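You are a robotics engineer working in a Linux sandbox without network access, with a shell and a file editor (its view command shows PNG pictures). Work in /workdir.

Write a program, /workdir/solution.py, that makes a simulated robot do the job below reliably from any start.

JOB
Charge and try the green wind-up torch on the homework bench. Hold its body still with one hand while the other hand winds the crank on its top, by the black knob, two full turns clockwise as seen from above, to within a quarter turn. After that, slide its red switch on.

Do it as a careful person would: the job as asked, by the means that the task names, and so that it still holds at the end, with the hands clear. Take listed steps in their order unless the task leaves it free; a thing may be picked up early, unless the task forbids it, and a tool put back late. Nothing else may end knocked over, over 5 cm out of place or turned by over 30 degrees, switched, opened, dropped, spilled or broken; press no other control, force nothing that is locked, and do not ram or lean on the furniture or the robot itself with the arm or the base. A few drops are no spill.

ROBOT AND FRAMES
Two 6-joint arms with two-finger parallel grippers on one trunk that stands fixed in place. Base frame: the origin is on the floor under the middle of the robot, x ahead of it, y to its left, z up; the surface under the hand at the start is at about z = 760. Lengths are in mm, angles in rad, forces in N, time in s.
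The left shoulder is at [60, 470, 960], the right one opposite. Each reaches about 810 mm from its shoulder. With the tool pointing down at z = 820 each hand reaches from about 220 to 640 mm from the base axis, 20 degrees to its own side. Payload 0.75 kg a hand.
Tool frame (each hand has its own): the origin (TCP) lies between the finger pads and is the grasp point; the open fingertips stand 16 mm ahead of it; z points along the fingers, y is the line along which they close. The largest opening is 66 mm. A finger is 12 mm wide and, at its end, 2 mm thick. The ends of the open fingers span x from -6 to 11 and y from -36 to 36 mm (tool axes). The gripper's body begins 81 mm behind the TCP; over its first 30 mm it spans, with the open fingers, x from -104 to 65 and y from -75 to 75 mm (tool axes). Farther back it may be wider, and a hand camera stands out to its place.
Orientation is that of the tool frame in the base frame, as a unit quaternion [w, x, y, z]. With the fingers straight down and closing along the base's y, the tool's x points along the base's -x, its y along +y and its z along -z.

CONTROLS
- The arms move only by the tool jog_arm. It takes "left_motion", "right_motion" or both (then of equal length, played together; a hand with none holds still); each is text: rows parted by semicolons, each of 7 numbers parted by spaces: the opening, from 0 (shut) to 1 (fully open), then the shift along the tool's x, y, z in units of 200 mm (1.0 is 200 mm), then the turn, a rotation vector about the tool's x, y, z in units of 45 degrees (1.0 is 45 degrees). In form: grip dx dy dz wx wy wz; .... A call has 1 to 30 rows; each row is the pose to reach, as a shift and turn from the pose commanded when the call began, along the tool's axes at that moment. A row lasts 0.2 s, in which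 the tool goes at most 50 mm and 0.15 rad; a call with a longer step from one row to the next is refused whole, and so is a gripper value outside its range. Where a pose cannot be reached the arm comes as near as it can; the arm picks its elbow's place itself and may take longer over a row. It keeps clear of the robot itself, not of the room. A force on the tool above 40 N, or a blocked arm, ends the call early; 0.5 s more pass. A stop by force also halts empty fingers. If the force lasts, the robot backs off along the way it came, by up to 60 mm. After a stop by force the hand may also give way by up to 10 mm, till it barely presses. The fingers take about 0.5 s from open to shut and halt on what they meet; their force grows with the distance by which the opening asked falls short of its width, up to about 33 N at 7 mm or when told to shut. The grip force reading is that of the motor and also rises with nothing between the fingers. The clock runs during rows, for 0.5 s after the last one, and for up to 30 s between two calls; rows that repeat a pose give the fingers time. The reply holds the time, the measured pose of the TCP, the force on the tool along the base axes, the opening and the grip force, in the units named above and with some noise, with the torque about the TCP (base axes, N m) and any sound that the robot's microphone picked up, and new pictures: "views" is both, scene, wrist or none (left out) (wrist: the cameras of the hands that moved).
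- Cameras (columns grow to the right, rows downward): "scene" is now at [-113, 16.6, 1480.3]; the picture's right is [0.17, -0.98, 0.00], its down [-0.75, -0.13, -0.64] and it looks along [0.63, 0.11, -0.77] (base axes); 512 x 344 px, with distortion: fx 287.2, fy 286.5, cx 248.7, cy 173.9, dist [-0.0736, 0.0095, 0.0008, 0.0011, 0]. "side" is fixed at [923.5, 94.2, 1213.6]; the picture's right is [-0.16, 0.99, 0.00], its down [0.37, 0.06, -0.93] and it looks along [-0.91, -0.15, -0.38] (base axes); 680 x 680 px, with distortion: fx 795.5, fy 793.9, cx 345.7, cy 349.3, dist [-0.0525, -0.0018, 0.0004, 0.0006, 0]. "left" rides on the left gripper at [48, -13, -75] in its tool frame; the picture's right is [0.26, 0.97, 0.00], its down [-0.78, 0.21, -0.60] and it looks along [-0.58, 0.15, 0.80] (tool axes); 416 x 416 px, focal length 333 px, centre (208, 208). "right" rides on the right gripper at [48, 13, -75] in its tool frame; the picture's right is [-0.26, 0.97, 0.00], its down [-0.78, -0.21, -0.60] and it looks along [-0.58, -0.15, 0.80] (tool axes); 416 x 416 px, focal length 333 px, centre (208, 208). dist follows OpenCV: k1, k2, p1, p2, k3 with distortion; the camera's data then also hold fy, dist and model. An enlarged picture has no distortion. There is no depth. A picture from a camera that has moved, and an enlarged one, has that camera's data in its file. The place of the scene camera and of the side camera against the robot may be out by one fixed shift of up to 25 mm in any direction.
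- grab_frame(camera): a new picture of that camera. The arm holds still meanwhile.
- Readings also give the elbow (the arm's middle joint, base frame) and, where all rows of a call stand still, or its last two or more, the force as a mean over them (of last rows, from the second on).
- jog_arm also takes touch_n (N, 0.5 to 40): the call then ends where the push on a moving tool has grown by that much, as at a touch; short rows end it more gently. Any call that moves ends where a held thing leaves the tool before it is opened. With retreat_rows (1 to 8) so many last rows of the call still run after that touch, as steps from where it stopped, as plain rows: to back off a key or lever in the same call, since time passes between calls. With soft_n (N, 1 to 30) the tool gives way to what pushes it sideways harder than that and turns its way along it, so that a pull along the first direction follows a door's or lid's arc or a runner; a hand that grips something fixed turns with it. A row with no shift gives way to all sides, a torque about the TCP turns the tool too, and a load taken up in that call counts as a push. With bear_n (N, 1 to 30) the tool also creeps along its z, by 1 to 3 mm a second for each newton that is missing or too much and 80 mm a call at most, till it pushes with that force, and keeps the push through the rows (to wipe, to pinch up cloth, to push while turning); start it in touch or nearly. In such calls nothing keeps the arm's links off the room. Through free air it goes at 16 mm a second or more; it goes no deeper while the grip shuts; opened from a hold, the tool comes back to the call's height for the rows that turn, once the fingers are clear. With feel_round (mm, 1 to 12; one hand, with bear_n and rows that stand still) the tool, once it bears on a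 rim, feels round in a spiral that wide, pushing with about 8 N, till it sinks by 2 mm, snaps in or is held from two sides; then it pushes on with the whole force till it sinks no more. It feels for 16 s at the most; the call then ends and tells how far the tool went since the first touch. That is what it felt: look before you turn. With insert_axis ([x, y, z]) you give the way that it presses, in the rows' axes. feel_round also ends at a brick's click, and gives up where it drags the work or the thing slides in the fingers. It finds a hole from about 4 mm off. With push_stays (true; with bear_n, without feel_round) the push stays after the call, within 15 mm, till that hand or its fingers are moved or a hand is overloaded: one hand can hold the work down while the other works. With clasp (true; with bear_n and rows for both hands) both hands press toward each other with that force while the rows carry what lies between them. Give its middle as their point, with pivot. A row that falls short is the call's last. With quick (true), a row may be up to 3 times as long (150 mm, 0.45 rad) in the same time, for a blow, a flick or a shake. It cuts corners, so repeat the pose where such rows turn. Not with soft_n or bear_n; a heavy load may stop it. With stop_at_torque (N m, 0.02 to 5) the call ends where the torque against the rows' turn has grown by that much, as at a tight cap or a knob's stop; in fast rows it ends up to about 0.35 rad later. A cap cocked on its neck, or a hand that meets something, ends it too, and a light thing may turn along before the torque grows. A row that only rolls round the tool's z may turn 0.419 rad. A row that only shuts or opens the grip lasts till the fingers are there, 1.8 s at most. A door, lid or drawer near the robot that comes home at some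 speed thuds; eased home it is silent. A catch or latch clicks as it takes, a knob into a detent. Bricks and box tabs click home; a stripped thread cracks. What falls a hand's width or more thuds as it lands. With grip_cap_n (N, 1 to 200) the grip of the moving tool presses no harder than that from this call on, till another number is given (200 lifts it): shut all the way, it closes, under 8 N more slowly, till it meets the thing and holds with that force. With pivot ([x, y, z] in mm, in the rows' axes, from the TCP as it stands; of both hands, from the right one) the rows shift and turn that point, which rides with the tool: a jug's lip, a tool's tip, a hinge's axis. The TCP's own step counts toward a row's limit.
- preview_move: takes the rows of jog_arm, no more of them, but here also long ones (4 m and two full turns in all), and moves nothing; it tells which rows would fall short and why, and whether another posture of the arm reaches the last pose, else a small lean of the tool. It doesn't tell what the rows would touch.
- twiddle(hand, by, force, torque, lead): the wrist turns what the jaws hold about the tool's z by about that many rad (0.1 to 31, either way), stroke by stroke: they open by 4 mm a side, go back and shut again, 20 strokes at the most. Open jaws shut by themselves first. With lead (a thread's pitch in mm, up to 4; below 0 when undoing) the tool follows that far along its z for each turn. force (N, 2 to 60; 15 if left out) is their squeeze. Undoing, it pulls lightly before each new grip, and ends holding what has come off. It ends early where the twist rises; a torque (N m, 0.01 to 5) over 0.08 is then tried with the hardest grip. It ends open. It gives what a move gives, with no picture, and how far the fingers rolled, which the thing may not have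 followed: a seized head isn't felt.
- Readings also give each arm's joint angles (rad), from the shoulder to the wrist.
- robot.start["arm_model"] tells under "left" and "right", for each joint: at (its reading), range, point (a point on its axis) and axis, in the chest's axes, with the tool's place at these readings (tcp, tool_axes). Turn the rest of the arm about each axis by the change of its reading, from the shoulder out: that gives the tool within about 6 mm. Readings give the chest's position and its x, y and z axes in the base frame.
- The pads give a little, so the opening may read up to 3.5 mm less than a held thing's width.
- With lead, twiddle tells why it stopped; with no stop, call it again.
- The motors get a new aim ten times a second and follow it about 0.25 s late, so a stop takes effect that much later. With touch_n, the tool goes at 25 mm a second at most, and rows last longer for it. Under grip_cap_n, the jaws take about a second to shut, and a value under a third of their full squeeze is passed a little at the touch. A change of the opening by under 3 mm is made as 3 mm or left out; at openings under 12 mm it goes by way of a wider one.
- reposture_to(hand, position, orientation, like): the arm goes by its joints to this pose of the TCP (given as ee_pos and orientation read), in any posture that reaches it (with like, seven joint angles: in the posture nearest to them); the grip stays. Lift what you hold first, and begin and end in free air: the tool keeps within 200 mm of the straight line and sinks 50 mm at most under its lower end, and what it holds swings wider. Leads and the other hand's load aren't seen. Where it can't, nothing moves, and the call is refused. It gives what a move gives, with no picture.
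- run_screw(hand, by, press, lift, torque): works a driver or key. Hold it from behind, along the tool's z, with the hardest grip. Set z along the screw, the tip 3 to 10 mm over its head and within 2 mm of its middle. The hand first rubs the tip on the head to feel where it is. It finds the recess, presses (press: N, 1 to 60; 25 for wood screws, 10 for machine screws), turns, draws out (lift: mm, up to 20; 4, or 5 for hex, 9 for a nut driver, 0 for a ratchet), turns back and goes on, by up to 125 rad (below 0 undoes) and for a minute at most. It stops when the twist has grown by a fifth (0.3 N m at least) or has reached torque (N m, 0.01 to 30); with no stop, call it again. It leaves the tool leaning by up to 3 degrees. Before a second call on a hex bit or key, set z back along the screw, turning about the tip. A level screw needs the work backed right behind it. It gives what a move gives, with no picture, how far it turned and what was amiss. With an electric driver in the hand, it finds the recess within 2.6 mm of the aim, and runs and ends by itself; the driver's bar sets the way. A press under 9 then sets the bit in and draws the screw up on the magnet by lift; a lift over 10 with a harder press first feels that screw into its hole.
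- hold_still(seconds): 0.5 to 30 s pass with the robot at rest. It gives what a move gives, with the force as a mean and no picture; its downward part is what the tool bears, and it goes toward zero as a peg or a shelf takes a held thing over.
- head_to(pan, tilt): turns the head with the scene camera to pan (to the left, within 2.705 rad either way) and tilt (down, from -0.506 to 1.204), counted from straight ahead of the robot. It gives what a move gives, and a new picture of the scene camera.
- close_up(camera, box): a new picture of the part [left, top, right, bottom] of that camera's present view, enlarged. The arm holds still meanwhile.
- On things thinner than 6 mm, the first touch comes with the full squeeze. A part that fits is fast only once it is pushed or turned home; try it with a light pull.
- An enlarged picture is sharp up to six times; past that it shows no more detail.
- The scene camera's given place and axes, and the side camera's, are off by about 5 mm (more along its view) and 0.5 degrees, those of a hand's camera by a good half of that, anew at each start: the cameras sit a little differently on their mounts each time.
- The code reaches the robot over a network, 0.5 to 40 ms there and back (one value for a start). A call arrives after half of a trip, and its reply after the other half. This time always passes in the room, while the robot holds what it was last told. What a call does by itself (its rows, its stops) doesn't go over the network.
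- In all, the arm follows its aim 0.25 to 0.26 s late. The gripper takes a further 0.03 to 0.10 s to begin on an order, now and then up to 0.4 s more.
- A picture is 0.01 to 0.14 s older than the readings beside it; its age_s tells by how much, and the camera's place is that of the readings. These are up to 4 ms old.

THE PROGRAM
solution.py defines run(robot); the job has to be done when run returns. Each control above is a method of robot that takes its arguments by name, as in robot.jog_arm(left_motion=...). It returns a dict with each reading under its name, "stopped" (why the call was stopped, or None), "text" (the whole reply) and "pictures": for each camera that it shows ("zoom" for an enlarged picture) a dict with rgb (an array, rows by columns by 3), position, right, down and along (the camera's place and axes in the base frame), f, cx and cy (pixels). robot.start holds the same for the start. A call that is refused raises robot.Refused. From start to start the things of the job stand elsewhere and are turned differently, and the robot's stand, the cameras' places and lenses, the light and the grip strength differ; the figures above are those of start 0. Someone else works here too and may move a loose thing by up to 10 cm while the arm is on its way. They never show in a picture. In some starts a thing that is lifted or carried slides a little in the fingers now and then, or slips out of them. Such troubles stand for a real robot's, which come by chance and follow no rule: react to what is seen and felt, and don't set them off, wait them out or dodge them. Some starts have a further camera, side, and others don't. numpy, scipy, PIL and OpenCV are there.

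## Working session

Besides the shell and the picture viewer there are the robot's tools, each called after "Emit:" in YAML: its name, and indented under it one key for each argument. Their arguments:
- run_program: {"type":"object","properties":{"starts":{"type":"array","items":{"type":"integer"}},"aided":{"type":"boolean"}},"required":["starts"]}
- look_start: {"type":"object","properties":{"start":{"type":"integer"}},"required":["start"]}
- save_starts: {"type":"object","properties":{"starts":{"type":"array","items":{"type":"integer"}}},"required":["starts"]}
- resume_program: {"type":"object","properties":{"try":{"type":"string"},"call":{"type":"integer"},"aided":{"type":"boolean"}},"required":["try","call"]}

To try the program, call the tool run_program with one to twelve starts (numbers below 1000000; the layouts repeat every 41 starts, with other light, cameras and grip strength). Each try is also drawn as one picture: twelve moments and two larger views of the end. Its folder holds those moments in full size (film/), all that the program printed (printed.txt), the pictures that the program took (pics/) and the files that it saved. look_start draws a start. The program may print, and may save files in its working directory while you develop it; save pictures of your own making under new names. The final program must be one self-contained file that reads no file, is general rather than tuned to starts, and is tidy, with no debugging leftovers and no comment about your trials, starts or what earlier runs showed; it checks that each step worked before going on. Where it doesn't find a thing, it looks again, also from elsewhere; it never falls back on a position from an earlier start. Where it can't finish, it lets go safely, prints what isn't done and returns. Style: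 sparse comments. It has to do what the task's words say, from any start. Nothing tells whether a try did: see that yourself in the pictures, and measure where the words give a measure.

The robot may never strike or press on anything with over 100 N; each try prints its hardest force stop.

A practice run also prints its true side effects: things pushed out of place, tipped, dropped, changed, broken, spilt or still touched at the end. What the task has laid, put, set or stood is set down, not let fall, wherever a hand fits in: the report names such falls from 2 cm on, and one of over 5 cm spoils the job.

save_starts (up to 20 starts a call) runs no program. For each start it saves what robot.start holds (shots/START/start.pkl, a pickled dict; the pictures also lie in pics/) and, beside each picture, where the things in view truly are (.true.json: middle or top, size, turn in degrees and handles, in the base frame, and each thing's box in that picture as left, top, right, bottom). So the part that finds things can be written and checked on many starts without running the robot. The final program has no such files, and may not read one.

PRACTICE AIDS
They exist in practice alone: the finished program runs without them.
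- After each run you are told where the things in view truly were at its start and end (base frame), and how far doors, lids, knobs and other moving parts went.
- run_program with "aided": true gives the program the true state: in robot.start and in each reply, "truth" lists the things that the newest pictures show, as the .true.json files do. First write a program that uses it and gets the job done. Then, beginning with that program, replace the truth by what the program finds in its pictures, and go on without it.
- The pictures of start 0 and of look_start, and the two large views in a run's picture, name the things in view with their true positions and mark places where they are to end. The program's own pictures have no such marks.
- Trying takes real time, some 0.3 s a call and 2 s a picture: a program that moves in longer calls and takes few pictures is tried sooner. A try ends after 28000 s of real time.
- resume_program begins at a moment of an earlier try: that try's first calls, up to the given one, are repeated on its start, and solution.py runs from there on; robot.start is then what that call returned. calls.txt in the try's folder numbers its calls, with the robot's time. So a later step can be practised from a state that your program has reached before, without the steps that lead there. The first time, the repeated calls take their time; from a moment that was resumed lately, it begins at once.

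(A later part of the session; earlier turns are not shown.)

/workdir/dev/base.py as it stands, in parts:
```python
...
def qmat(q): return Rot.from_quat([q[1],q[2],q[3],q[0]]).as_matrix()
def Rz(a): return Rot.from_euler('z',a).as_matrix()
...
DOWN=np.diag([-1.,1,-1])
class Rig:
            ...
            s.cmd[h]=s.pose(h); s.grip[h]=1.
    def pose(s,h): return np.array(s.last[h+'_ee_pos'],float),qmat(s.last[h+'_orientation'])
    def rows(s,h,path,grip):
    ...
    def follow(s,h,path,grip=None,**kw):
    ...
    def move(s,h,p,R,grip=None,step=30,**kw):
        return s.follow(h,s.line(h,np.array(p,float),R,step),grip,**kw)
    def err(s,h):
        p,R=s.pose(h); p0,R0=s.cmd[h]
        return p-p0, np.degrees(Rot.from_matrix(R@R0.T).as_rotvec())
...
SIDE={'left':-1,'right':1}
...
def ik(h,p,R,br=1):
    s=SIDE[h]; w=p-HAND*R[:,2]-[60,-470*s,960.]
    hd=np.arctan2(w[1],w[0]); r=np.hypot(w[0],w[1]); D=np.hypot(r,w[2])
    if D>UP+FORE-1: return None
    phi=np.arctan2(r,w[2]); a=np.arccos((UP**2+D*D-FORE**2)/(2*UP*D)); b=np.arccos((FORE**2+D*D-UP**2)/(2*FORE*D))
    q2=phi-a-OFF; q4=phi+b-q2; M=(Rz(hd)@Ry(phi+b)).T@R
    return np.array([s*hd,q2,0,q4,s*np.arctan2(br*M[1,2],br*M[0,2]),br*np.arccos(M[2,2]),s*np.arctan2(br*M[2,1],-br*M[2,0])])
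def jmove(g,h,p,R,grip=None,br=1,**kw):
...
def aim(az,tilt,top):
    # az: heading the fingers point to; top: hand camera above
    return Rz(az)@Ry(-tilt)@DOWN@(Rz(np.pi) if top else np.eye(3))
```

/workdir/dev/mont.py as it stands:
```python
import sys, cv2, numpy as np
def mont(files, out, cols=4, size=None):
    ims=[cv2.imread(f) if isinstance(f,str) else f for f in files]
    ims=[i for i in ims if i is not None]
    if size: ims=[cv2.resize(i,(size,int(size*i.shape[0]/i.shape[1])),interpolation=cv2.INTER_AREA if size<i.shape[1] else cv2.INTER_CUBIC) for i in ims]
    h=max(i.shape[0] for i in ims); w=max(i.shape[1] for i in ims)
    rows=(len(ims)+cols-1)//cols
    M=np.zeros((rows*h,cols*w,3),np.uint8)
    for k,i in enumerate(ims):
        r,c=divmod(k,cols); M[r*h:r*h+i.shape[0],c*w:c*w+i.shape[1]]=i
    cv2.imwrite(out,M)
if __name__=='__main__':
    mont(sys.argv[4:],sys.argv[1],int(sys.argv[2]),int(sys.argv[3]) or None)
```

View /workdir/dev/m.png

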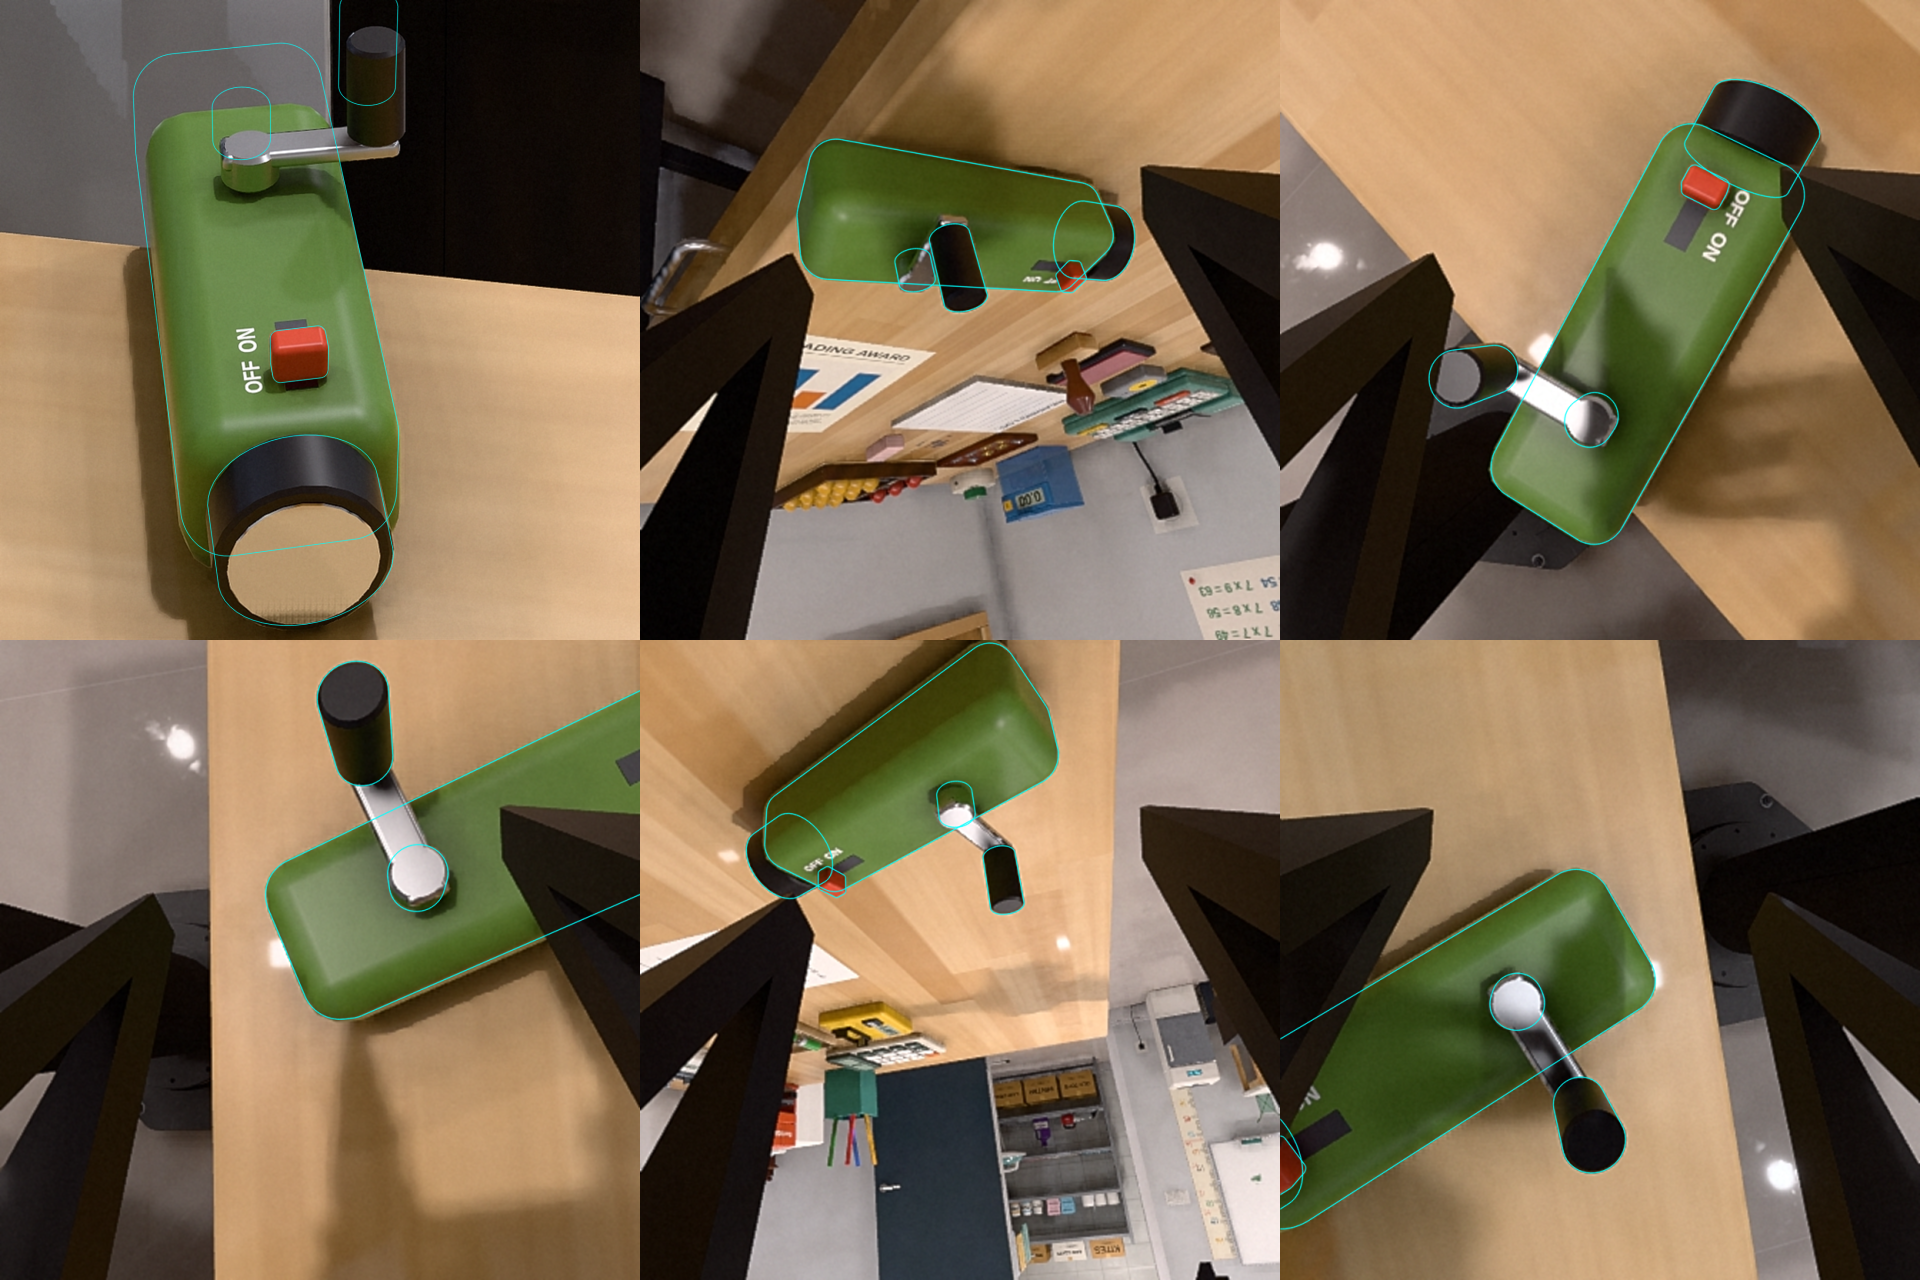

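```bash
cd /workdir; cat > dev/a1.py <<'E'
import sys; sys.path.insert(0,'/workdir/dev')
from base import *
L=pickle.load(open('runs/007_start0/log.pkl','rb'))
prev={}
for l in L:
    h=l['cam']
    if h not in SIDE: continue
    qc=ik(h,*l['cmd'][h]); qm=np.array(l['state'][h+'_joint angles'])
    d=qc-prev.get(h,qc); prev[h]=qc
    i=[0,1,3,4,5,6]
    print(h,'err mrad',(1000*(qm-qc))[i].round(0),'moved',d[i].round(2))
E
python3 dev/a1.py
cat > dev/feas.py <<'E'
import sys; sys.path.insert(0,'/workdir/dev')
from base import *
D=np.radians
def ok(h,p,R):
    for br in (1,-1):
        q=ik(h,p,R,br)
        if q is not None and q[1]<1.1 and q[3]>.45 and abs(q[5])>.3 and -1.7<q[5]<2.05 and abs(q[4])<2.9 and abs(q[6])<2.9: return br
    return 0
def test(c,yaw,h,az,tilts,pts,top):
    for t in tilts:
        R=aim(yaw+az,D(t),top); b=[ok(h,c+Rz(yaw)@p,R) for p in pts]
        if all(b) and len(set(b))==1: return t*b[0]
    return 0
circle=[np.array([38.5+35*np.cos(a),35*np.sin(a),78]) for a in np.arange(8)*np.pi/4]
for top in (1,0):
  print('camera top',top)
  for y in (0,100,200):
    for x in (340,400,460,520):
        c=np.array([x,y,760.]); s=''
        for yaw in range(-180,180,10):
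            ch='.'
            for H,C in(('left','right'),('right','left')):
                a=test(c,D(yaw),H,0,(35,40,30),[np.array([-40,0,26]),np.array([-70,0,100])],top)
                b=test(c,D(yaw),C,np.pi,(35,40,30),[np.array([62,0,26]),np.array([90,0,100])],top)
                k=any(test(c,D(yaw),C,np.pi+D(o),(40,35,45),circle,top) for o in(0,20,-20))
                if a and b and k: ch=H[0].upper() if a>0 and b>0 else H[0]
            s+=ch
        print(x,'%4d'%y,s)
E
python3 dev/feas.py
```

```text
right err mrad [-0. -2.  0. -0.  4. -5.] moved [0. 0. 0. 0. 0. 0.]
right err mrad [ 3. 25. -8. -3. 11. -3.] moved [-0.02 -0.21  0.73  0.16 -1.12  2.12]
right err mrad [  3. -15. -10. -13.  12.  14.] moved [ 0.    0.08  0.06  0.05 -0.14 -0.06]
right err mrad [  2. -12.  13.  -6.  -9.   1.] moved [-0.15  0.12 -0.21  0.48  0.45 -1.08]
right err mrad [ -6. -11.   7.   8.  -2.  -3.] moved [ 0.05  0.03 -0.11 -0.26  0.1   0.25]
right err mrad [  7.  21.  -5. -14.   1.   8.] moved [-0.1  -0.03  0.21  0.56 -0.13 -0.54]
right err mrad [-4. 20. -7. -6.  9. 10.] moved [ 0.15 -0.47  0.55 -0.49 -0.56 -2.09]
right err mrad [ -0. -14.  15.   4. -10.  -9.] moved [-0.17  0.23 -0.42  0.04  0.58 -0.57]
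right err mrad [ -6.  21.  -3.  10.   4. -12.] moved [ 0.43 -0.08  0.12 -1.02 -0.16  2.12]
right err mrad [  3. -12.  20.  -8. -16.   8.] moved [-0.13  0.25 -0.62  0.39  0.61 -0.43]
left err mrad [ -5.  -5.   3.   4.  11. -12.] moved [0. 0. 0. 0. 0. 0.]
left err mrad [ -3.  -8. -13.   3.  12.  -4.] moved [ 0.    0.06  0.06  0.06 -0.11 -0.09]
left err mrad [ 1. -8.  5. -1. -1.  8.] moved [-0.05  0.11 -0.2   0.06  0.29 -0.32]
left err mrad [  1.  30. -14.  -1.  12.   8.] moved [-0.04 -0.32  0.39 -0.14 -0.19 -2.82]
left err mrad [ -5.  26. -13.  14.  10. -18.] moved [ 0.33 -0.08  0.14 -0.83 -0.19  1.69]
camera top 1
340    0 ...LL...LLL...LL.....RR...RRR...RR..
400    0 .......LLLLL.............RRRRR......
460    0 .......LLLLL.............RRRRR......
520    0 .........LL...............RR........
340  100 LLLLLL.LLLLL.......RRRRR.RRRRR......
400  100 ..LLLL.LLLLL.........RRR.RRRRR......
460  100 ....L..LLL.............RRRRR........
520  100 ....................................
340  200 ....L.L.L..............RR.RR........
400  200 ....................................
460  200 ....................................
520  200 ....................................
camera top 0
340    0 ...LL...LLL...LL.....RR...RRR...RR..
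400    0 .......LLLLL.............RRRRR......
460    0 .......LLLLL.............RRRRR......
520    0 .........LL...............RR........
340  100 LLLLLLLLLLLL.......RRRRRRRRRRR......
400  100 ..LLLLLLLLLL.........RRRRRRRRR......
460  100 ....LLLLLL.............RRRRR........
520  100 ....................................
340  200 ....L.L.L..............RRRRR........
400  200 ....................................
460  200 ....................................
520  200 ....................................
```

```bash
cd /workdir; cat > dev/rect.py <<'E'
import sys; sys.path.insert(0,'/workdir/dev')
from base import *
from mont import mont
def project(pic,P):
    X=(P-pic['position'])@np.array([pic['right'],pic['down'],pic['along']]).T
    x,y=X[...,0]/X[...,2],X[...,1]/X[...,2]
    if pic.get('dist') is not None:
        k1,k2,p1,p2,k3=pic['dist']; r=x*x+y*y; k=1+r*(k1+r*(k2+r*k3))
        x,y=x*k+2*p1*x*y+p2*(r+2*x*x),y*k+p1*(r+2*y*y)+2*p2*x*y
    return np.stack([x*pic['f']+pic['cx'],y*pic.get('fy',pic['f'])+pic['cy']],-1)
if __name__=='__main__':
  ims=[]
  for i in map(int,sys.argv[1:]):
    s=pickle.load(open(f'shots/{i}/start.pkl','rb')); pic=s['pictures']['scene']
    X,Y=np.meshgrid(np.arange(1000,100,-2.),np.arange(700,-700,-2.),indexing='ij')
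    uv=project(pic,np.stack([X,Y,np.full_like(X,760)],-1)).astype(np.float32)
    im=cv2.remap(pic['rgb'][...,::-1].copy(),uv[...,0],uv[...,1],cv2.INTER_LINEAR)
    for x in range(200,1000,100):
        for y in range(-600,700,100): cv2.circle(im,((700-y)//2,(1000-x)//2),4 if (x,y)==(400,0) else 1,(255,0,255),-1)
    ims.append(im)
  mont(ims,'dev/m.png',3)
E
python3 dev/rect.py 5 27 29 24 31 10
```

```text
(no output)
```

View /workdir/dev/m.png

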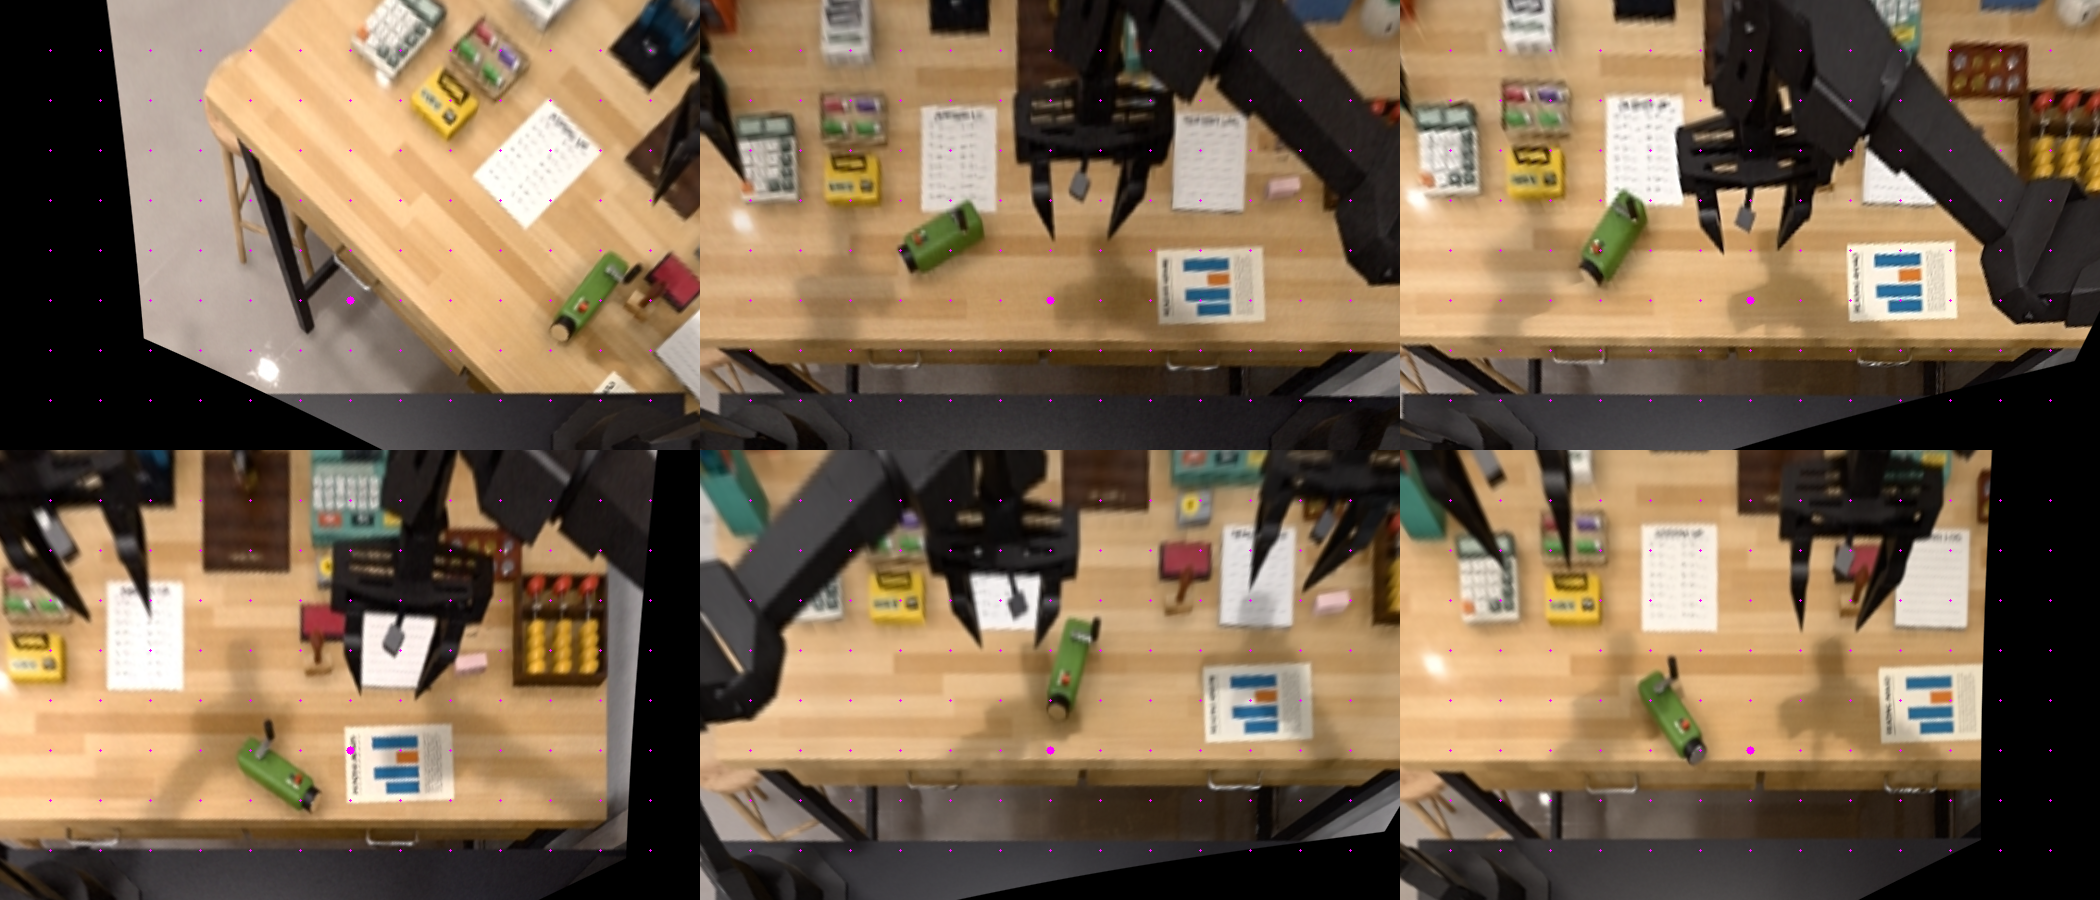

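```bash
cd /workdir; cat > dev/e3.py <<'E'
def run(robot):
    g=Rig(robot); D=np.radians; I=[0,1,3,4,5,6]; h='right'
    def show(tag):
        qc=ik(h,*g.cmd[h]); qm=ik(h,*g.pose(h))
        print('%-10s t=%.1f'%(tag,g.last['t']),(1000*(qm-qc))[I].round(0),g.err(h)[0].round(1),g.last[h+'_contact_force'])
    def wait(s):
        g.last=robot.hold_still(seconds=s); show('wait')
    jmove(g,'left',[300,380,1080],DOWN)
    R=aim(D(90),D(40),1); p=np.array([420,-120,900.])
    jmove(g,h,p,R); show('arr')
    for s in (.5,.5,1,2,4,8): wait(s)
    g.move(h,p-[0,0,30],R); show('down30')
    for s in (.5,1,2,4): wait(s)
    for k in range(1,7): g.move(h,p-[0,0,30-4*k],R); show('up4')
    wait(2)
    for k in range(1,5): g.move(h,p+[3*k,0,-6],R); show('x3')
    wait(2)
    g.move(h,p+[12,0,-36],R,step=2); show('slowdown'); wait(2)
    g.move(h,p+[12,0,0],R,step=2); show('slowup'); wait(2)
    c=p+[12-35,0,0]
    for k in range(1,13):
        path=[(c+35*np.array([np.cos(a),-np.sin(a),0]),R) for a in D(30*(k-1)+np.arange(1,6)*6)]
        g.follow(h,path); show('circ%d'%k)
    r=robot.head_to(pan=0,tilt=.85); print(r['text'][-300:], list(r['pictures']))
    r=robot.close_up(camera='scene',box=[128,86,384,258])
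E
cat dev/base.py dev/e3.py > solution.py
```

```text
(no output)
```

Emit:
run_program:
  starts: [1]

```text
start 1: the program ran to its end; ended at 80 s after 43 calls; force stops 0; side effects: none; picture: runs/008_start1/film.png
truly, at the start (base frame, mm): wind-up torch middle [436.0, 60.0, 782.0], turned 81.0 degrees; torch crank middle [465.0, 94.0, 823.0], turned to 0.0 degrees (shut 0.0, open 360.0); wind-up torch switch middle [433.0, 16.0, 811.0], slid to 0.0 (shut 0.0, open 14.0); battery tester key middle [555.0, 323.0, 779.0], slid to -0.0 (shut 0.0, open 2.0); reading award middle [380.0, -350.0, 760.0], its own corners [[310.0, -458.0, 760.0], [458.0, -452.0, 760.0], [450.0, -243.0, 760.0], [302.0, -248.0, 760.0]], 100% lying open; rubber stamp middle [565.0, -190.0, 794.0], turned -85.0 degrees; sums worksheet middle [630.0, 150.0, 760.0], its own corners [[525.0, 224.0, 760.0], [525.0, 76.0, 760.0], [735.0, 76.0, 760.0], [735.0, 224.0, 760.0]], 100% lying open; battery tester middle [575.0, 355.0, 775.0], turned -90.0 degrees
truly, at the end (base frame, mm): wind-up torch middle [436.0, 60.0, 782.0], turned 81.0 degrees; torch crank middle [465.0, 94.0, 823.0], turned to 0.0 degrees (shut 0.0, open 360.0); wind-up torch switch middle [433.0, 16.0, 811.0], slid to 0.0 (shut 0.0, open 14.0); rubber stamp middle [565.0, -190.0, 794.0], turned -85.0 degrees; red ink pad middle [650.0, -205.0, 766.0], turned -90.0 degrees; reading award middle [380.0, -350.0, 760.0], its own corners [[310.0, -458.0, 760.0], [458.0, -452.0, 760.0], [450.0, -243.0, 760.0], [302.0, -248.0, 760.0]], 100% lying open; reading log pad middle [620.0, -345.0, 764.0], turned -92.0 degrees; bench right drawer middle [473.0, -354.0, 647.0], slid to 0.0 (shut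 0.0, open 328.0); yellow tape cassette middle [745.0, -220.0, 769.0], turned -86.0 degrees; sums worksheet middle [630.0, 150.0, 760.0], its own corners [[525.0, 224.0, 760.0], [525.0, 76.0, 760.0], [735.0, 76.0, 760.0], [735.0, 224.0, 760.0]], 100% lying open; battery tester key middle [555.0, 323.0, 779.0], slid to -0.0 (shut 0.0, open 2.0); calculator plus key middle [558.0, 478.0, 776.0], slid to -0.0 (shut 0.0, open 2.0); big pink eraser middle [565.0, -485.0, 769.0], turned -82.0 degrees; battery tester middle [575.0, 355.0, 775.0], turned -90.0 degrees; calculator equals key middle [557.0, 504.0, 776.0], slid to -0.0 (shut 0.0, open 2.0); label maker power key middle [820.0, -213.0, 788.0], slid to -0.0 (shut 0.0, open 2.0)
truly, parts that move: torch crank turns from 0 (shut) to 360 (open) degrees: 0 at the start, 0 to 0 on the way, 0 at the end; wind-up torch switch slides from 0 (shut) to 14 (open) mm: 0 at the start, 0 to 0 on the way, 0 at the end; battery tester key slides from 0 (shut) to 2 (open) mm: -0 at the start, -0 to -0 on the way, -0 at the end; calculator plus key slides from 0 (shut) to 2 (open) mm: -0 at the start, -0 to -0 on the way, -0 at the end; calculator equals key slides from 0 (shut) to 2 (open) mm: -0 at the start, -0 to -0 on the way, -0 at the end; calculator zero key slides from 0 (shut) to 2 (open) mm: -0 at the start, -0 to -0 on the way, -0 at the end; calculator minus key slides from 0 (shut) to 2 (open) mm: -0 at the start, -0 to -0 on the way, -0 at the end; calculator three key slides from 0 (shut) to 2 (open) mm: -0 at the start, -0 to -0 on the way, -0 at the end
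9.   4.  15.  -2. -11.] [-2.1  1.3 -4.2] [-1.2, -0.9, -2.8]
up4        t=37.8 [ 2. 16.  6.  9. -0. -2.] [-3.6  0.1 -9.1] [-4.0, -2.5, -4.7]
up4        t=38.5 [  2.  24.   9.  13.  -1. -11.] [ -4.7  -0.5 -13.5] [-2.0, -0.4, -7.9]
up4        t=39.3 [ 2. 29.  7. 11.  2. -6.] [ -4.8  -0.5 -15.2] [-0.8, 0.4, -9.3]
up4        t=40.0 [ 1. 28.  9. 11.  2. -9.] [ -4.8  -1.2 -15.6] [-0.8, 0.7, -9.5]
wait       t=42.5 [ 1. 26.  7. 10.  4. -8.] [ -4.4  -0.8 -13.9] [1.3, 1.9, -8.7]
x3         t=43.2 [ 1. 18. 13. 11.  1. -8.] [ -5.1  -1.2 -12. ] [-3.5, -1.3, -7.8]
x3         t=43.9 [ 1. 12.  9. 11.  3. -7.] [-4.1 -0.1 -7.4] [-7.2, -2.7, -5.8]
x3         t=44.6 [ 2.  5.  8. 10.  4. -6.] [-3.7  0.2 -4. ] [-9.1, -3.7, -3.9]
x3         t=45.3 [ 1. -2.  9. 10.  3. -7.] [-3.3  0.2 -1. ] [-11.1, -5.0, -1.8]
wait       t=47.9 [ 0. -2.  5.  9.  4. -6.] [-2.3  0.4 -0.1] [-9.3, -4.3, -0.5]
slowdown   t=51.4 [  1. -12.  -5.   2.  10.   6.] [0.  2.3 7.7] [-0.6, 0.1, 6.3]
wait       t=53.9 [-0. -8. -6.  6. 12. -2.] [0.2 2.  6.7] [1.3, -0.2, 5.8]
slowup     t=58.0 [ -1.  31.   7.  13.   0. -11.] [ -3.4  -0.9 -16.4] [1.2, 0.3, -8.7]
wait       t=60.5 [ 0. 30.  4. 10.  3. -6.] [ -3.3  -0.5 -15. ] [1.9, 1.7, -7.9]
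circ1      t=62.0 [ 0. 27. -4.  9.  4. -3.] [ -1.4   0.9 -10.9] [13.8, 8.7, -5.1]
circ2      t=63.5 [ 0. 27. -9.  3. 13.  3.] [-1.5  1.1 -9.4] [15.1, 6.5, -3.8]
circ3      t=65.0 [-4. 28. -6. 10. 10. -4.] [-0.2  0.  -9.4] [14.2, 7.0, -5.9]
circ4      t=66.5 [-4. 25. -8.  8. 11. -7.] [-0.1  0.3 -8. ] [14.7, 6.9, -5.1]
circ5      t=68.1 [-6. 23. -5.  5. 11. -9.] [ 0.3 -1.1 -8. ] [12.1, 5.7, -4.2]
circ6      t=69.6 [-3.  6.  6.  4. 10. -0.] [-2.8 -2.  -4.2] [-4.6, -4.5, -3.3]
circ7      t=71.1 [ -4. -12.   5.   6.   9.  -5.] [-1.  -1.4  4.6] [-10.3, -9.4, 2.3]
circ8      t=72.6 [ -2. -12.   7.   6.   4.  -5.] [-1.5 -1.   3.8] [-12.0, -8.3, 0.7]
circ9      t=74.1 [  2. -13.   6.   3.   4.  -0.] [-2.4  0.1  4.9] [-12.5, -8.6, 1.2]
circ10     t=75.6 [  1. -12.   6.   5.   6.   3.] [-2.2  0.1  4.6] [-13.5, -8.9, 0.1]
circ11     t=77.1 [  3. -12.   7.   5.   2.   5.] [-2.9  0.9  4. ] [-9.8, -5.0, 1.2]
circ12     t=78.6 [  3.   4. -11.   2.   4.   6.] [0.8 3.  1.7] [6.7, 4.4, 2.3]
: [-0.1, -0.27, -0.18]
right_finger_gap: 66.0
right_grasp_force: 0.1
right_joint angles: [0.539, 0.426, 0.0, 1.689, 0.857, 0.827, 1.573]
right_elbow: [212.8, -379.0, 1209.0]
chest position: [-0.0, 0.1, 959.9]
chest axes: [[1.0, 0.0, 0.0], [0.0, 1.0, 0.0], [0.0, 0.0, 1.0]]
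head pan, tilt: [0.0, 0.85] ['scene']
```

```bash
cd /workdir/runs/008_start1; head -18 printed.txt; cp pics/*zoom.png ../../dev/m.png
```

```text
jmove left [ 0.36 -0.34  0.    1.85 -0.    1.63  0.36]
jmove right [0.55 0.39 0.   1.75 0.87 0.8  1.56]
arr        t=6.1 [  3.  -8.  -4.  13.   5. -14.] [-0.7  3.4  6.4] [3.7, 2.3, 6.0]
wait       t=7.1 [  3.  -8.  -3.  12.   4. -11.] [-0.8  3.1  5.8] [2.5, 1.5, 4.6]
wait       t=8.1 [  3.  -8.  -2.  12.   3. -11.] [-0.9  3.   5.4] [3.1, 0.4, 5.2]
wait       t=9.6 [  3.  -8.   1.  14.   2. -13.] [-1.2  2.7  4.9] [2.2, 0.3, 4.2]
wait       t=12.1 [  3.  -6.   0.  13.   3. -13.] [-1.2  2.5  4.2] [0.2, 0.5, 3.1]
wait       t=16.6 [  3.  -7.   4.  15.  -1. -13.] [-1.6  2.3  3.4] [0.1, -1.4, 2.4]
wait       t=25.1 [ 3. -4.  3. 12.  0. -9.] [-1.8  2.1  2.3] [-1.3, -1.2, 2.0]
down30     t=26.1 [  3. -10.  -8.   9.   6.  -0.] [0.6 4.  7.9] [2.3, 2.1, 5.5]
wait       t=27.1 [  4. -10.  -5.  11.   4.  -3.] [0.2 3.8 7.5] [2.5, 1.5, 6.1]
wait       t=28.6 [  3. -10.  -4.  12.   2.  -2.] [0.2 3.6 7. ] [1.7, 1.3, 5.3]
wait       t=31.1 [ 3. -8. -4. 11.  3. -2.] [0.3 3.3 6.1] [0.0, -0.8, 4.7]
wait       t=35.6 [ 3. -5. -4. 13.  4. -3.] [0.  3.2 4.8] [-0.8, 0.0, 4.4]
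up4        t=36.3 [  3.   2.  -0.  18.  -3. -14.] [-0.3  2.8  0.4] [-2.0, -0.3, 0.3]
up4        t=37.1 [  2.   9.   4.  15.  -2. -11.] [-2.1  1.3 -4.2] [-1.2, -0.9, -2.8]
up4        t=37.8 [ 2. 16.  6.  9. -0. -2.] [-3.6  0.1 -9.1] [-4.0, -2.5, -4.7]
up4        t=38.5 [  2.  24.   9.  13.  -1. -11.] [ -4.7  -0.5 -13.5] [-2.0, -0.4, -7.9]
```

View /workdir/dev/m.png

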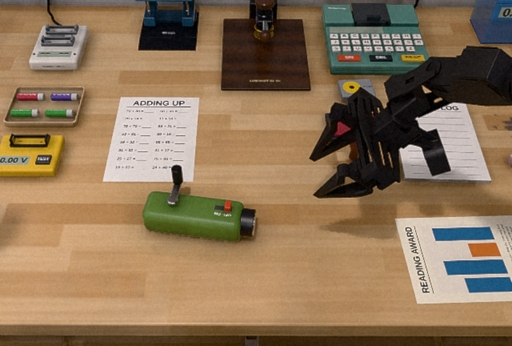

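```bash
cd /workdir; cat > dev/fitfinger.py <<'E'
import sys; sys.path.insert(0,'/workdir/dev')
from base import *
from scipy import ndimage as ndi
from mont import mont
data=[]
for i in range(41):
    s=pickle.load(open(f'shots/{i}/start.pkl','rb'))
    for h in SIDE:
        pic=s['pictures'][h]; R=qmat(s[h+'_orientation']); C=np.array([pic['right'],pic['down'],pic['along']])@R; c=R.T@(pic['position']-s[h+'_ee_pos'])
        data.append((h,pic,C,c,s[h+'_finger_gap']))
for h in SIDE:
    print(h,np.mean([d[3] for d in data if d[0]==h],0),np.std([d[3] for d in data if d[0]==h],0)); print(np.mean([d[2] for d in data if d[0]==h],0).round(4).tolist())
print(set(d[4] for d in data))
ims=[]
for h in SIDE:
    A=np.array([d[1]['rgb'] for d in data if d[0]==h]); 
    ims.append((255*(A.max(-1)<45).mean(0)).astype(np.uint8)[...,None].repeat(3,2))
    ims.append(np.clip(np.median(A,0)[...,::-1]*2.5,0,255).astype(np.uint8))
mont(ims,'dev/m.png',4,500)
E
python3 dev/fitfinger.py
```

```text
left [ 48.16 -12.82 -74.33] [0.28 0.25 0.17]
[[0.2562, 0.9666, -0.0002], [-0.7758, 0.2055, -0.5966], [-0.5766, 0.153, 0.8026]]
right [ 48.28  12.83 -74.25] [0.58 0.58 0.15]
[[-0.2561, 0.9667, 0.0003], [-0.7756, -0.2053, -0.5969], [-0.5769, -0.1531, 0.8023]]
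{65.9, 66.0, 66.1}
```

View /workdir/dev/m.png

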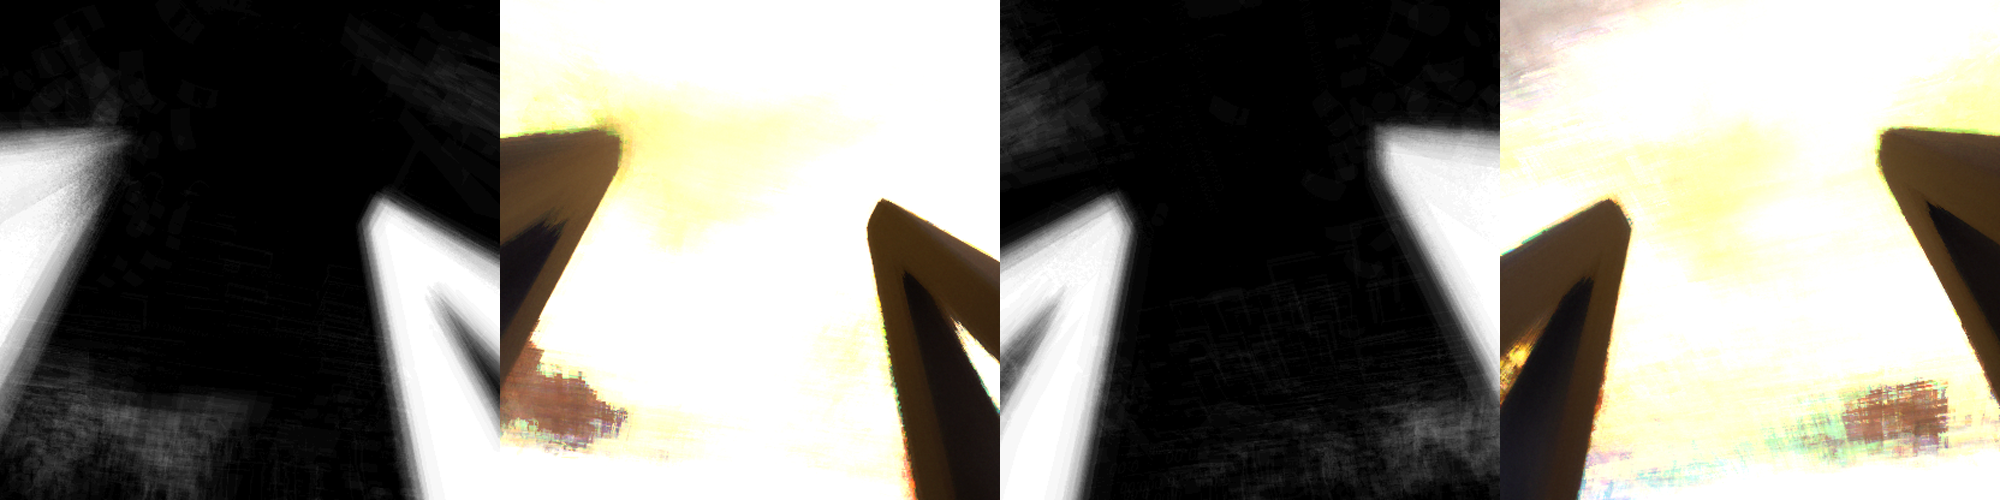

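```bash
cd /workdir; mkdir -p src; cat > dev/fitfinger.py <<'E'
import sys; sys.path.insert(0,'/workdir/dev')
from base import *
from scipy import ndimage as ndi
from scipy.optimize import least_squares
from mont import mont
data=[]
CAM={'left':(np.array([[0.2562,0.9666,0],[-0.7757,0.2054,-0.5967],[-0.5767,0.153,0.8025]]),np.array([48.2,-12.8,-74.3])),'right':(np.array([[-0.2562,0.9666,0],[-0.7757,-0.2054,-0.5967],[-0.5767,-0.153,0.8025]]),np.array([48.2,12.8,-74.3]))}
for i in range(41):
    s=pickle.load(open(f'shots/{i}/start.pkl','rb'))
    for h in SIDE: data.append((h,s['pictures'][h]['rgb']))
def finger(m,s,gap=66):
    P=[]
    for x,y,z in((m[0],0,m[7]),(m[1],0,m[7]),(m[0],1.5,m[7]),(m[1],1.5,m[7]),(m[2],m[8],-40),(m[3],m[8],-40),(m[4],m[6],-40),(m[5],m[6],-40)): P.append([x,s*(gap/2+y+m[9]),z])
    return np.array(P)
def proj(h,d,P):
    C,c=CAM[h]; X=(P-c-d[:3])@C.T; return X[:,:2]/X[:,2:]*333+208
def hull(uv): return uv[cv2.convexHull(uv.astype(np.float32),returnPoints=False)[:,0]]
def sd(H,p):
    e=np.roll(H,-1,0)-H; n=np.c_[e[:,1],-e[:,0]]; n/=np.linalg.norm(n,axis=1)[:,None]+1e-12
    if n[0]@(H[0]-H.mean(0))<0:n=-n
    return (p@n.T-(H*n).sum(1)).max(1)
def edges(im,H,reach):
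    s=np.r_[0,np.cumsum(np.linalg.norm(np.roll(H,-1,0)-H,axis=1))]; u=np.arange(0,s[-1],5)
    Hc=np.vstack([H,H[:1]]); at=lambda u:np.c_[np.interp(u%s[-1],s,Hc[:,0]),np.interp(u%s[-1],s,Hc[:,1])]
    p=at(u); e=at(u+1)-at(u-1); n=np.c_[e[:,1],-e[:,0]]; n/=np.linalg.norm(n,axis=1)[:,None]
    if n[0]@(p[0]-H.mean(0))<0:n=-n
    k=np.arange(-reach-3,reach+3.1,.25); Q=p[:,None]+k[None,:,None]*n[:,None]
    c=ndi.map_coordinates(im.max(-1).astype(float),[Q[...,1],Q[...,0]],order=1,cval=np.nan); out=[]
    for i in range(len(p)):
        if np.isnan(c[i]).any() or p[i,1]>330: continue
        f=-c[i]; d=(f[:-12]-f[12:]); j=np.argmax((d*(c[i,:-12]<65))[6:-6])+6
        if d[j]<40 or c[i,j-6]>65: continue
        w=np.clip(d[j-6:j+7]-d[j]*.6,0,None); out.append(p[i]+n[i]*(w@k[j:j+13]/w.sum()))
    return np.array(out).reshape(-1,2)
m=np.array([-5,5.,-22,24,-22,24,20,16,0,0]); D=np.zeros((len(data),3)); free=[0,1,2,3,5,7,9]
for it,reach in enumerate((22,14,8,5,4,3)):
    E=[[edges(im,hull(proj(h,d,finger(m,s))),reach) for s in(-1,1)] for (h,im),d in zip(data,D)]
    def res(i,d,m): return np.concatenate([sd(hull(proj(data[i][0],d,finger(m,s))),e) for s,e in zip((-1,1),E[i])]+[d/2.5])
    for gn in range(5):
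        r0=[res(i,D[i],m) for i in range(len(data))]; o=np.r_[0,np.cumsum([len(r) for r in r0])]; J=np.zeros((o[-1],len(free)+D.size)); r=np.concatenate(r0)
        for k,n in enumerate(free): J[:,k]=(np.concatenate([res(i,D[i],m+.02*np.eye(10)[n]) for i in range(len(data))])-r)/.02
        for i in range(len(data)):
            for k in range(3): J[o[i]:o[i+1],len(free)+3*i+k]=(res(i,D[i]+np.eye(3)[k]*.02,m)-r0[i])/.02
        w=1/(1+(r/max(1,reach/4))**2); x=np.linalg.solve(J.T@(J*w[:,None])+1e-2*np.eye(J.shape[1]),-J.T@(r*w))
        m[free]+=x[:len(free)]; D+=x[len(free):].reshape(-1,3)
    print(m,np.median(np.abs(r)),D.mean(0),D.std(0),np.abs(D).max(0))
print(D[:6])
ims=[]
for i in (0,1,6,7):
    im=cv2.resize(data[i][1][...,::-1],None,fx=2,fy=2)
    for s in(-1,1): cv2.polylines(im,[np.round((hull(proj(data[i][0],D[i],finger(m,s)))*2+.5)*16).astype(np.int32)],True,(255,255,0),1,cv2.LINE_AA,4)
    ims.append(im)
mont(ims,'dev/m.png',4,500)
E
python3 dev/fitfinger.py
```

```text
[ -1.19   9.05 -10.88  24.   -22.    22.44  20.    17.51   0.     0.51] 0.8172104655005796 [ 1.11  0.33 -0.11] [1.95 1.77 2.88] [5.81 4.69 7.47]
[ -3.22   7.74 -12.75  24.   -22.    21.68  20.    19.17   0.     1.47] 0.8319033283976722 [ 0.67  0.37 -0.34] [2.1  1.88 3.  ] [5.51 4.69 7.9 ]
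[ -5.1    6.29 -15.03  24.   -22.    20.7   20.    20.56   0.     2.38] 0.7555854730543103 [ 0.14  0.37 -0.91] [2.16 1.92 3.09] [5.08 4.53 8.78]
[ -5.71   5.41 -16.79  23.9  -22.    19.94  20.    20.97   0.     2.94] 0.6665998642835689 [-0.15  0.37 -1.83] [2.2  1.97 3.14] [5.12 4.47 9.88]
[ -5.99   4.83 -17.92  23.22 -22.    19.41  20.    21.11   0.     3.08] 0.5126273774845362 [-0.59  0.37 -1.98] [2.21 1.99 3.15] [5.64 4.62 9.83]
[ -5.56   5.21 -17.54  23.55 -22.    19.73  20.    20.94   0.     2.88] 0.4551603998528986 [-0.47  0.37 -1.56] [2.2  1.98 3.14] [5.52 4.58 9.43]
[[-0.33  0.05 -1.14]
 [-1.47 -1.63  1.6 ]
 [ 2.01 -0.38 -4.08]
 [-4.26 -2.59  2.99]
 [ 1.5  -1.96 -5.48]
 [-5.1   4.16 -1.13]]
```

View /workdir/dev/m.png

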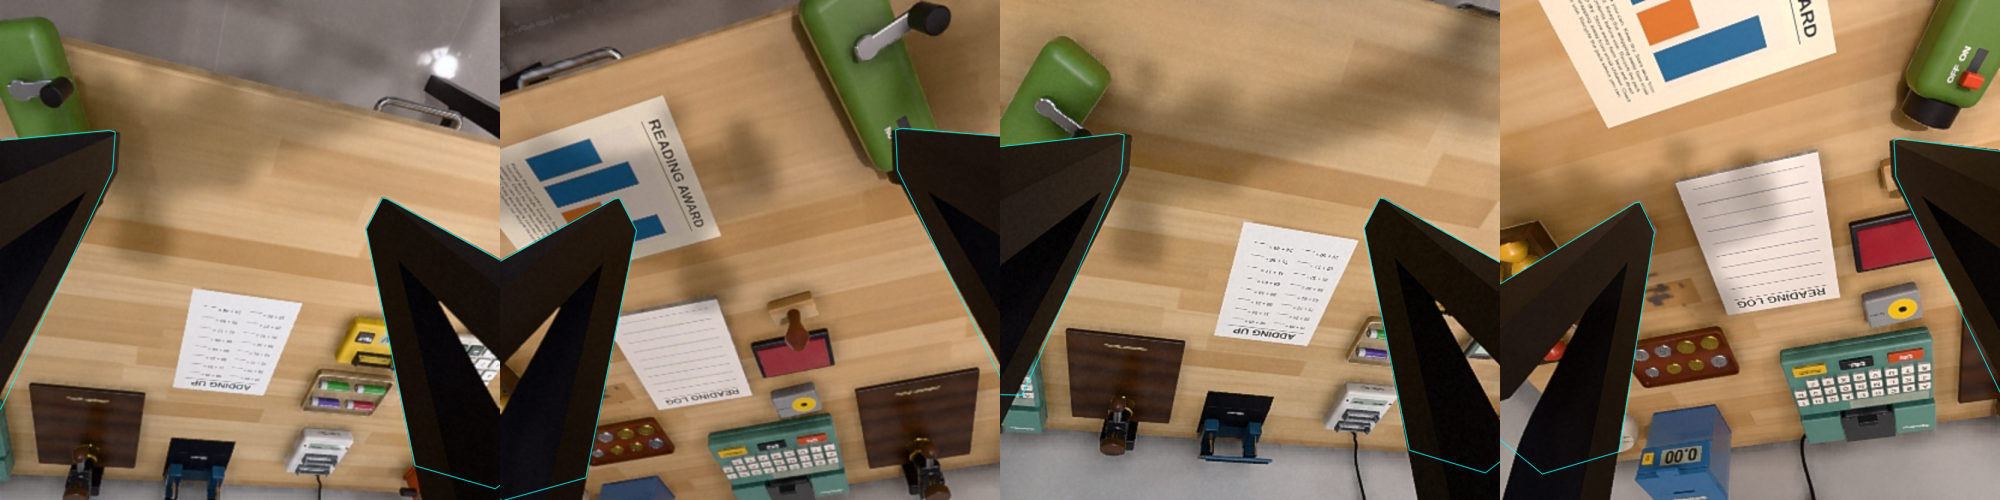

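```bash
cd /workdir; python3 - <<'E'
s=open('dev/fitfinger.py').read()
s=s.replace("free=[0,1,2,3,5,7,9]","free=[0,1,2,3,5,6,8,9]").replace("m=np.array([-5,5.,-22,24,-22,24,20,16,0,0])","m=np.array([-2,8.,-17,24,-15,22,20,16,0,0])").replace("enumerate((22,14,8,5,4,3))","enumerate((22,18,14,8,5,4,3,3))")
s=s.replace("x=np.linalg.solve(J.T@(J*w[:,None])+1e-2*np.eye(J.shape[1]),-J.T@(r*w))","A=np.c_[np.zeros((3,len(free))),np.tile(np.eye(3),len(data))]*10; x=np.linalg.solve(J.T@(J*w[:,None])+A.T@A+np.diag([3.]*len(free)+[.01]*D.size),-J.T@(r*w)-A.T@(10*D.sum(0)))")
open('dev/fitfinger.py','w').write(s)
E
python3 dev/fitfinger.py
```

```text
[ -1.03   8.77 -21.59  23.79 -15.    18.43  30.62  16.     5.57  -0.33] 0.6550659485980601 [-0.    0.03  0.  ] [2.24 1.88 3.73] [ 6.77  3.85 19.14]
[ -1.11   8.72 -21.89  23.54 -15.    18.48  30.56  16.     5.78  -0.39] 0.47583004476642543 [0.   0.01 0.  ] [2.99 2.55 5.72] [18.91 15.3  43.4 ]
[ -1.05   8.74 -21.27  23.68 -15.    18.94  29.07  16.     5.53  -0.52] 0.20445259523759773 [0. 0. 0.] [3.89 3.31 8.46] [29.46 24.45 71.04]
[ -1.06   8.74 -21.13  23.69 -15.    18.87  29.29  16.     5.48  -0.53] 0.1898464611323547 [0. 0. 0.] [4.01 3.4  8.86] [30.72 25.4  74.87]
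[ -1.05   8.74 -21.01  23.69 -15.    18.98  28.94  16.     5.43  -0.54] 0.18127244382402985 [ 0.  0. -0.] [4.09 3.44 9.13] [31.56 25.85 77.47]
[ -1.05   8.73 -21.02  24.05 -15.    19.04  28.74  16.     5.43  -0.54] 0.18003177185866548 [0. 0. 0.] [4.09 3.44 9.13] [31.54 25.85 77.43]
[ -1.05   8.73 -20.99  23.77 -15.    19.05  28.72  16.     5.42  -0.54] 0.18125000493687082 [0. 0. 0.] [4.09 3.44 9.14] [31.58 25.89 77.56]
[ -1.04   8.73 -21.01  23.79 -15.    19.03  28.78  16.     5.43  -0.54] 0.18129039079961728 [ 0. -0.  0.] [4.09 3.44 9.15] [31.61 25.91 77.65]
[[-0.28  0.4   1.43]
 [-1.45 -2.    4.31]
 [ 1.84  0.09 -1.04]
 [-4.2  -2.99  5.96]
 [ 1.23 -1.27 -1.89]
 [-5.14  3.28  2.45]]
```

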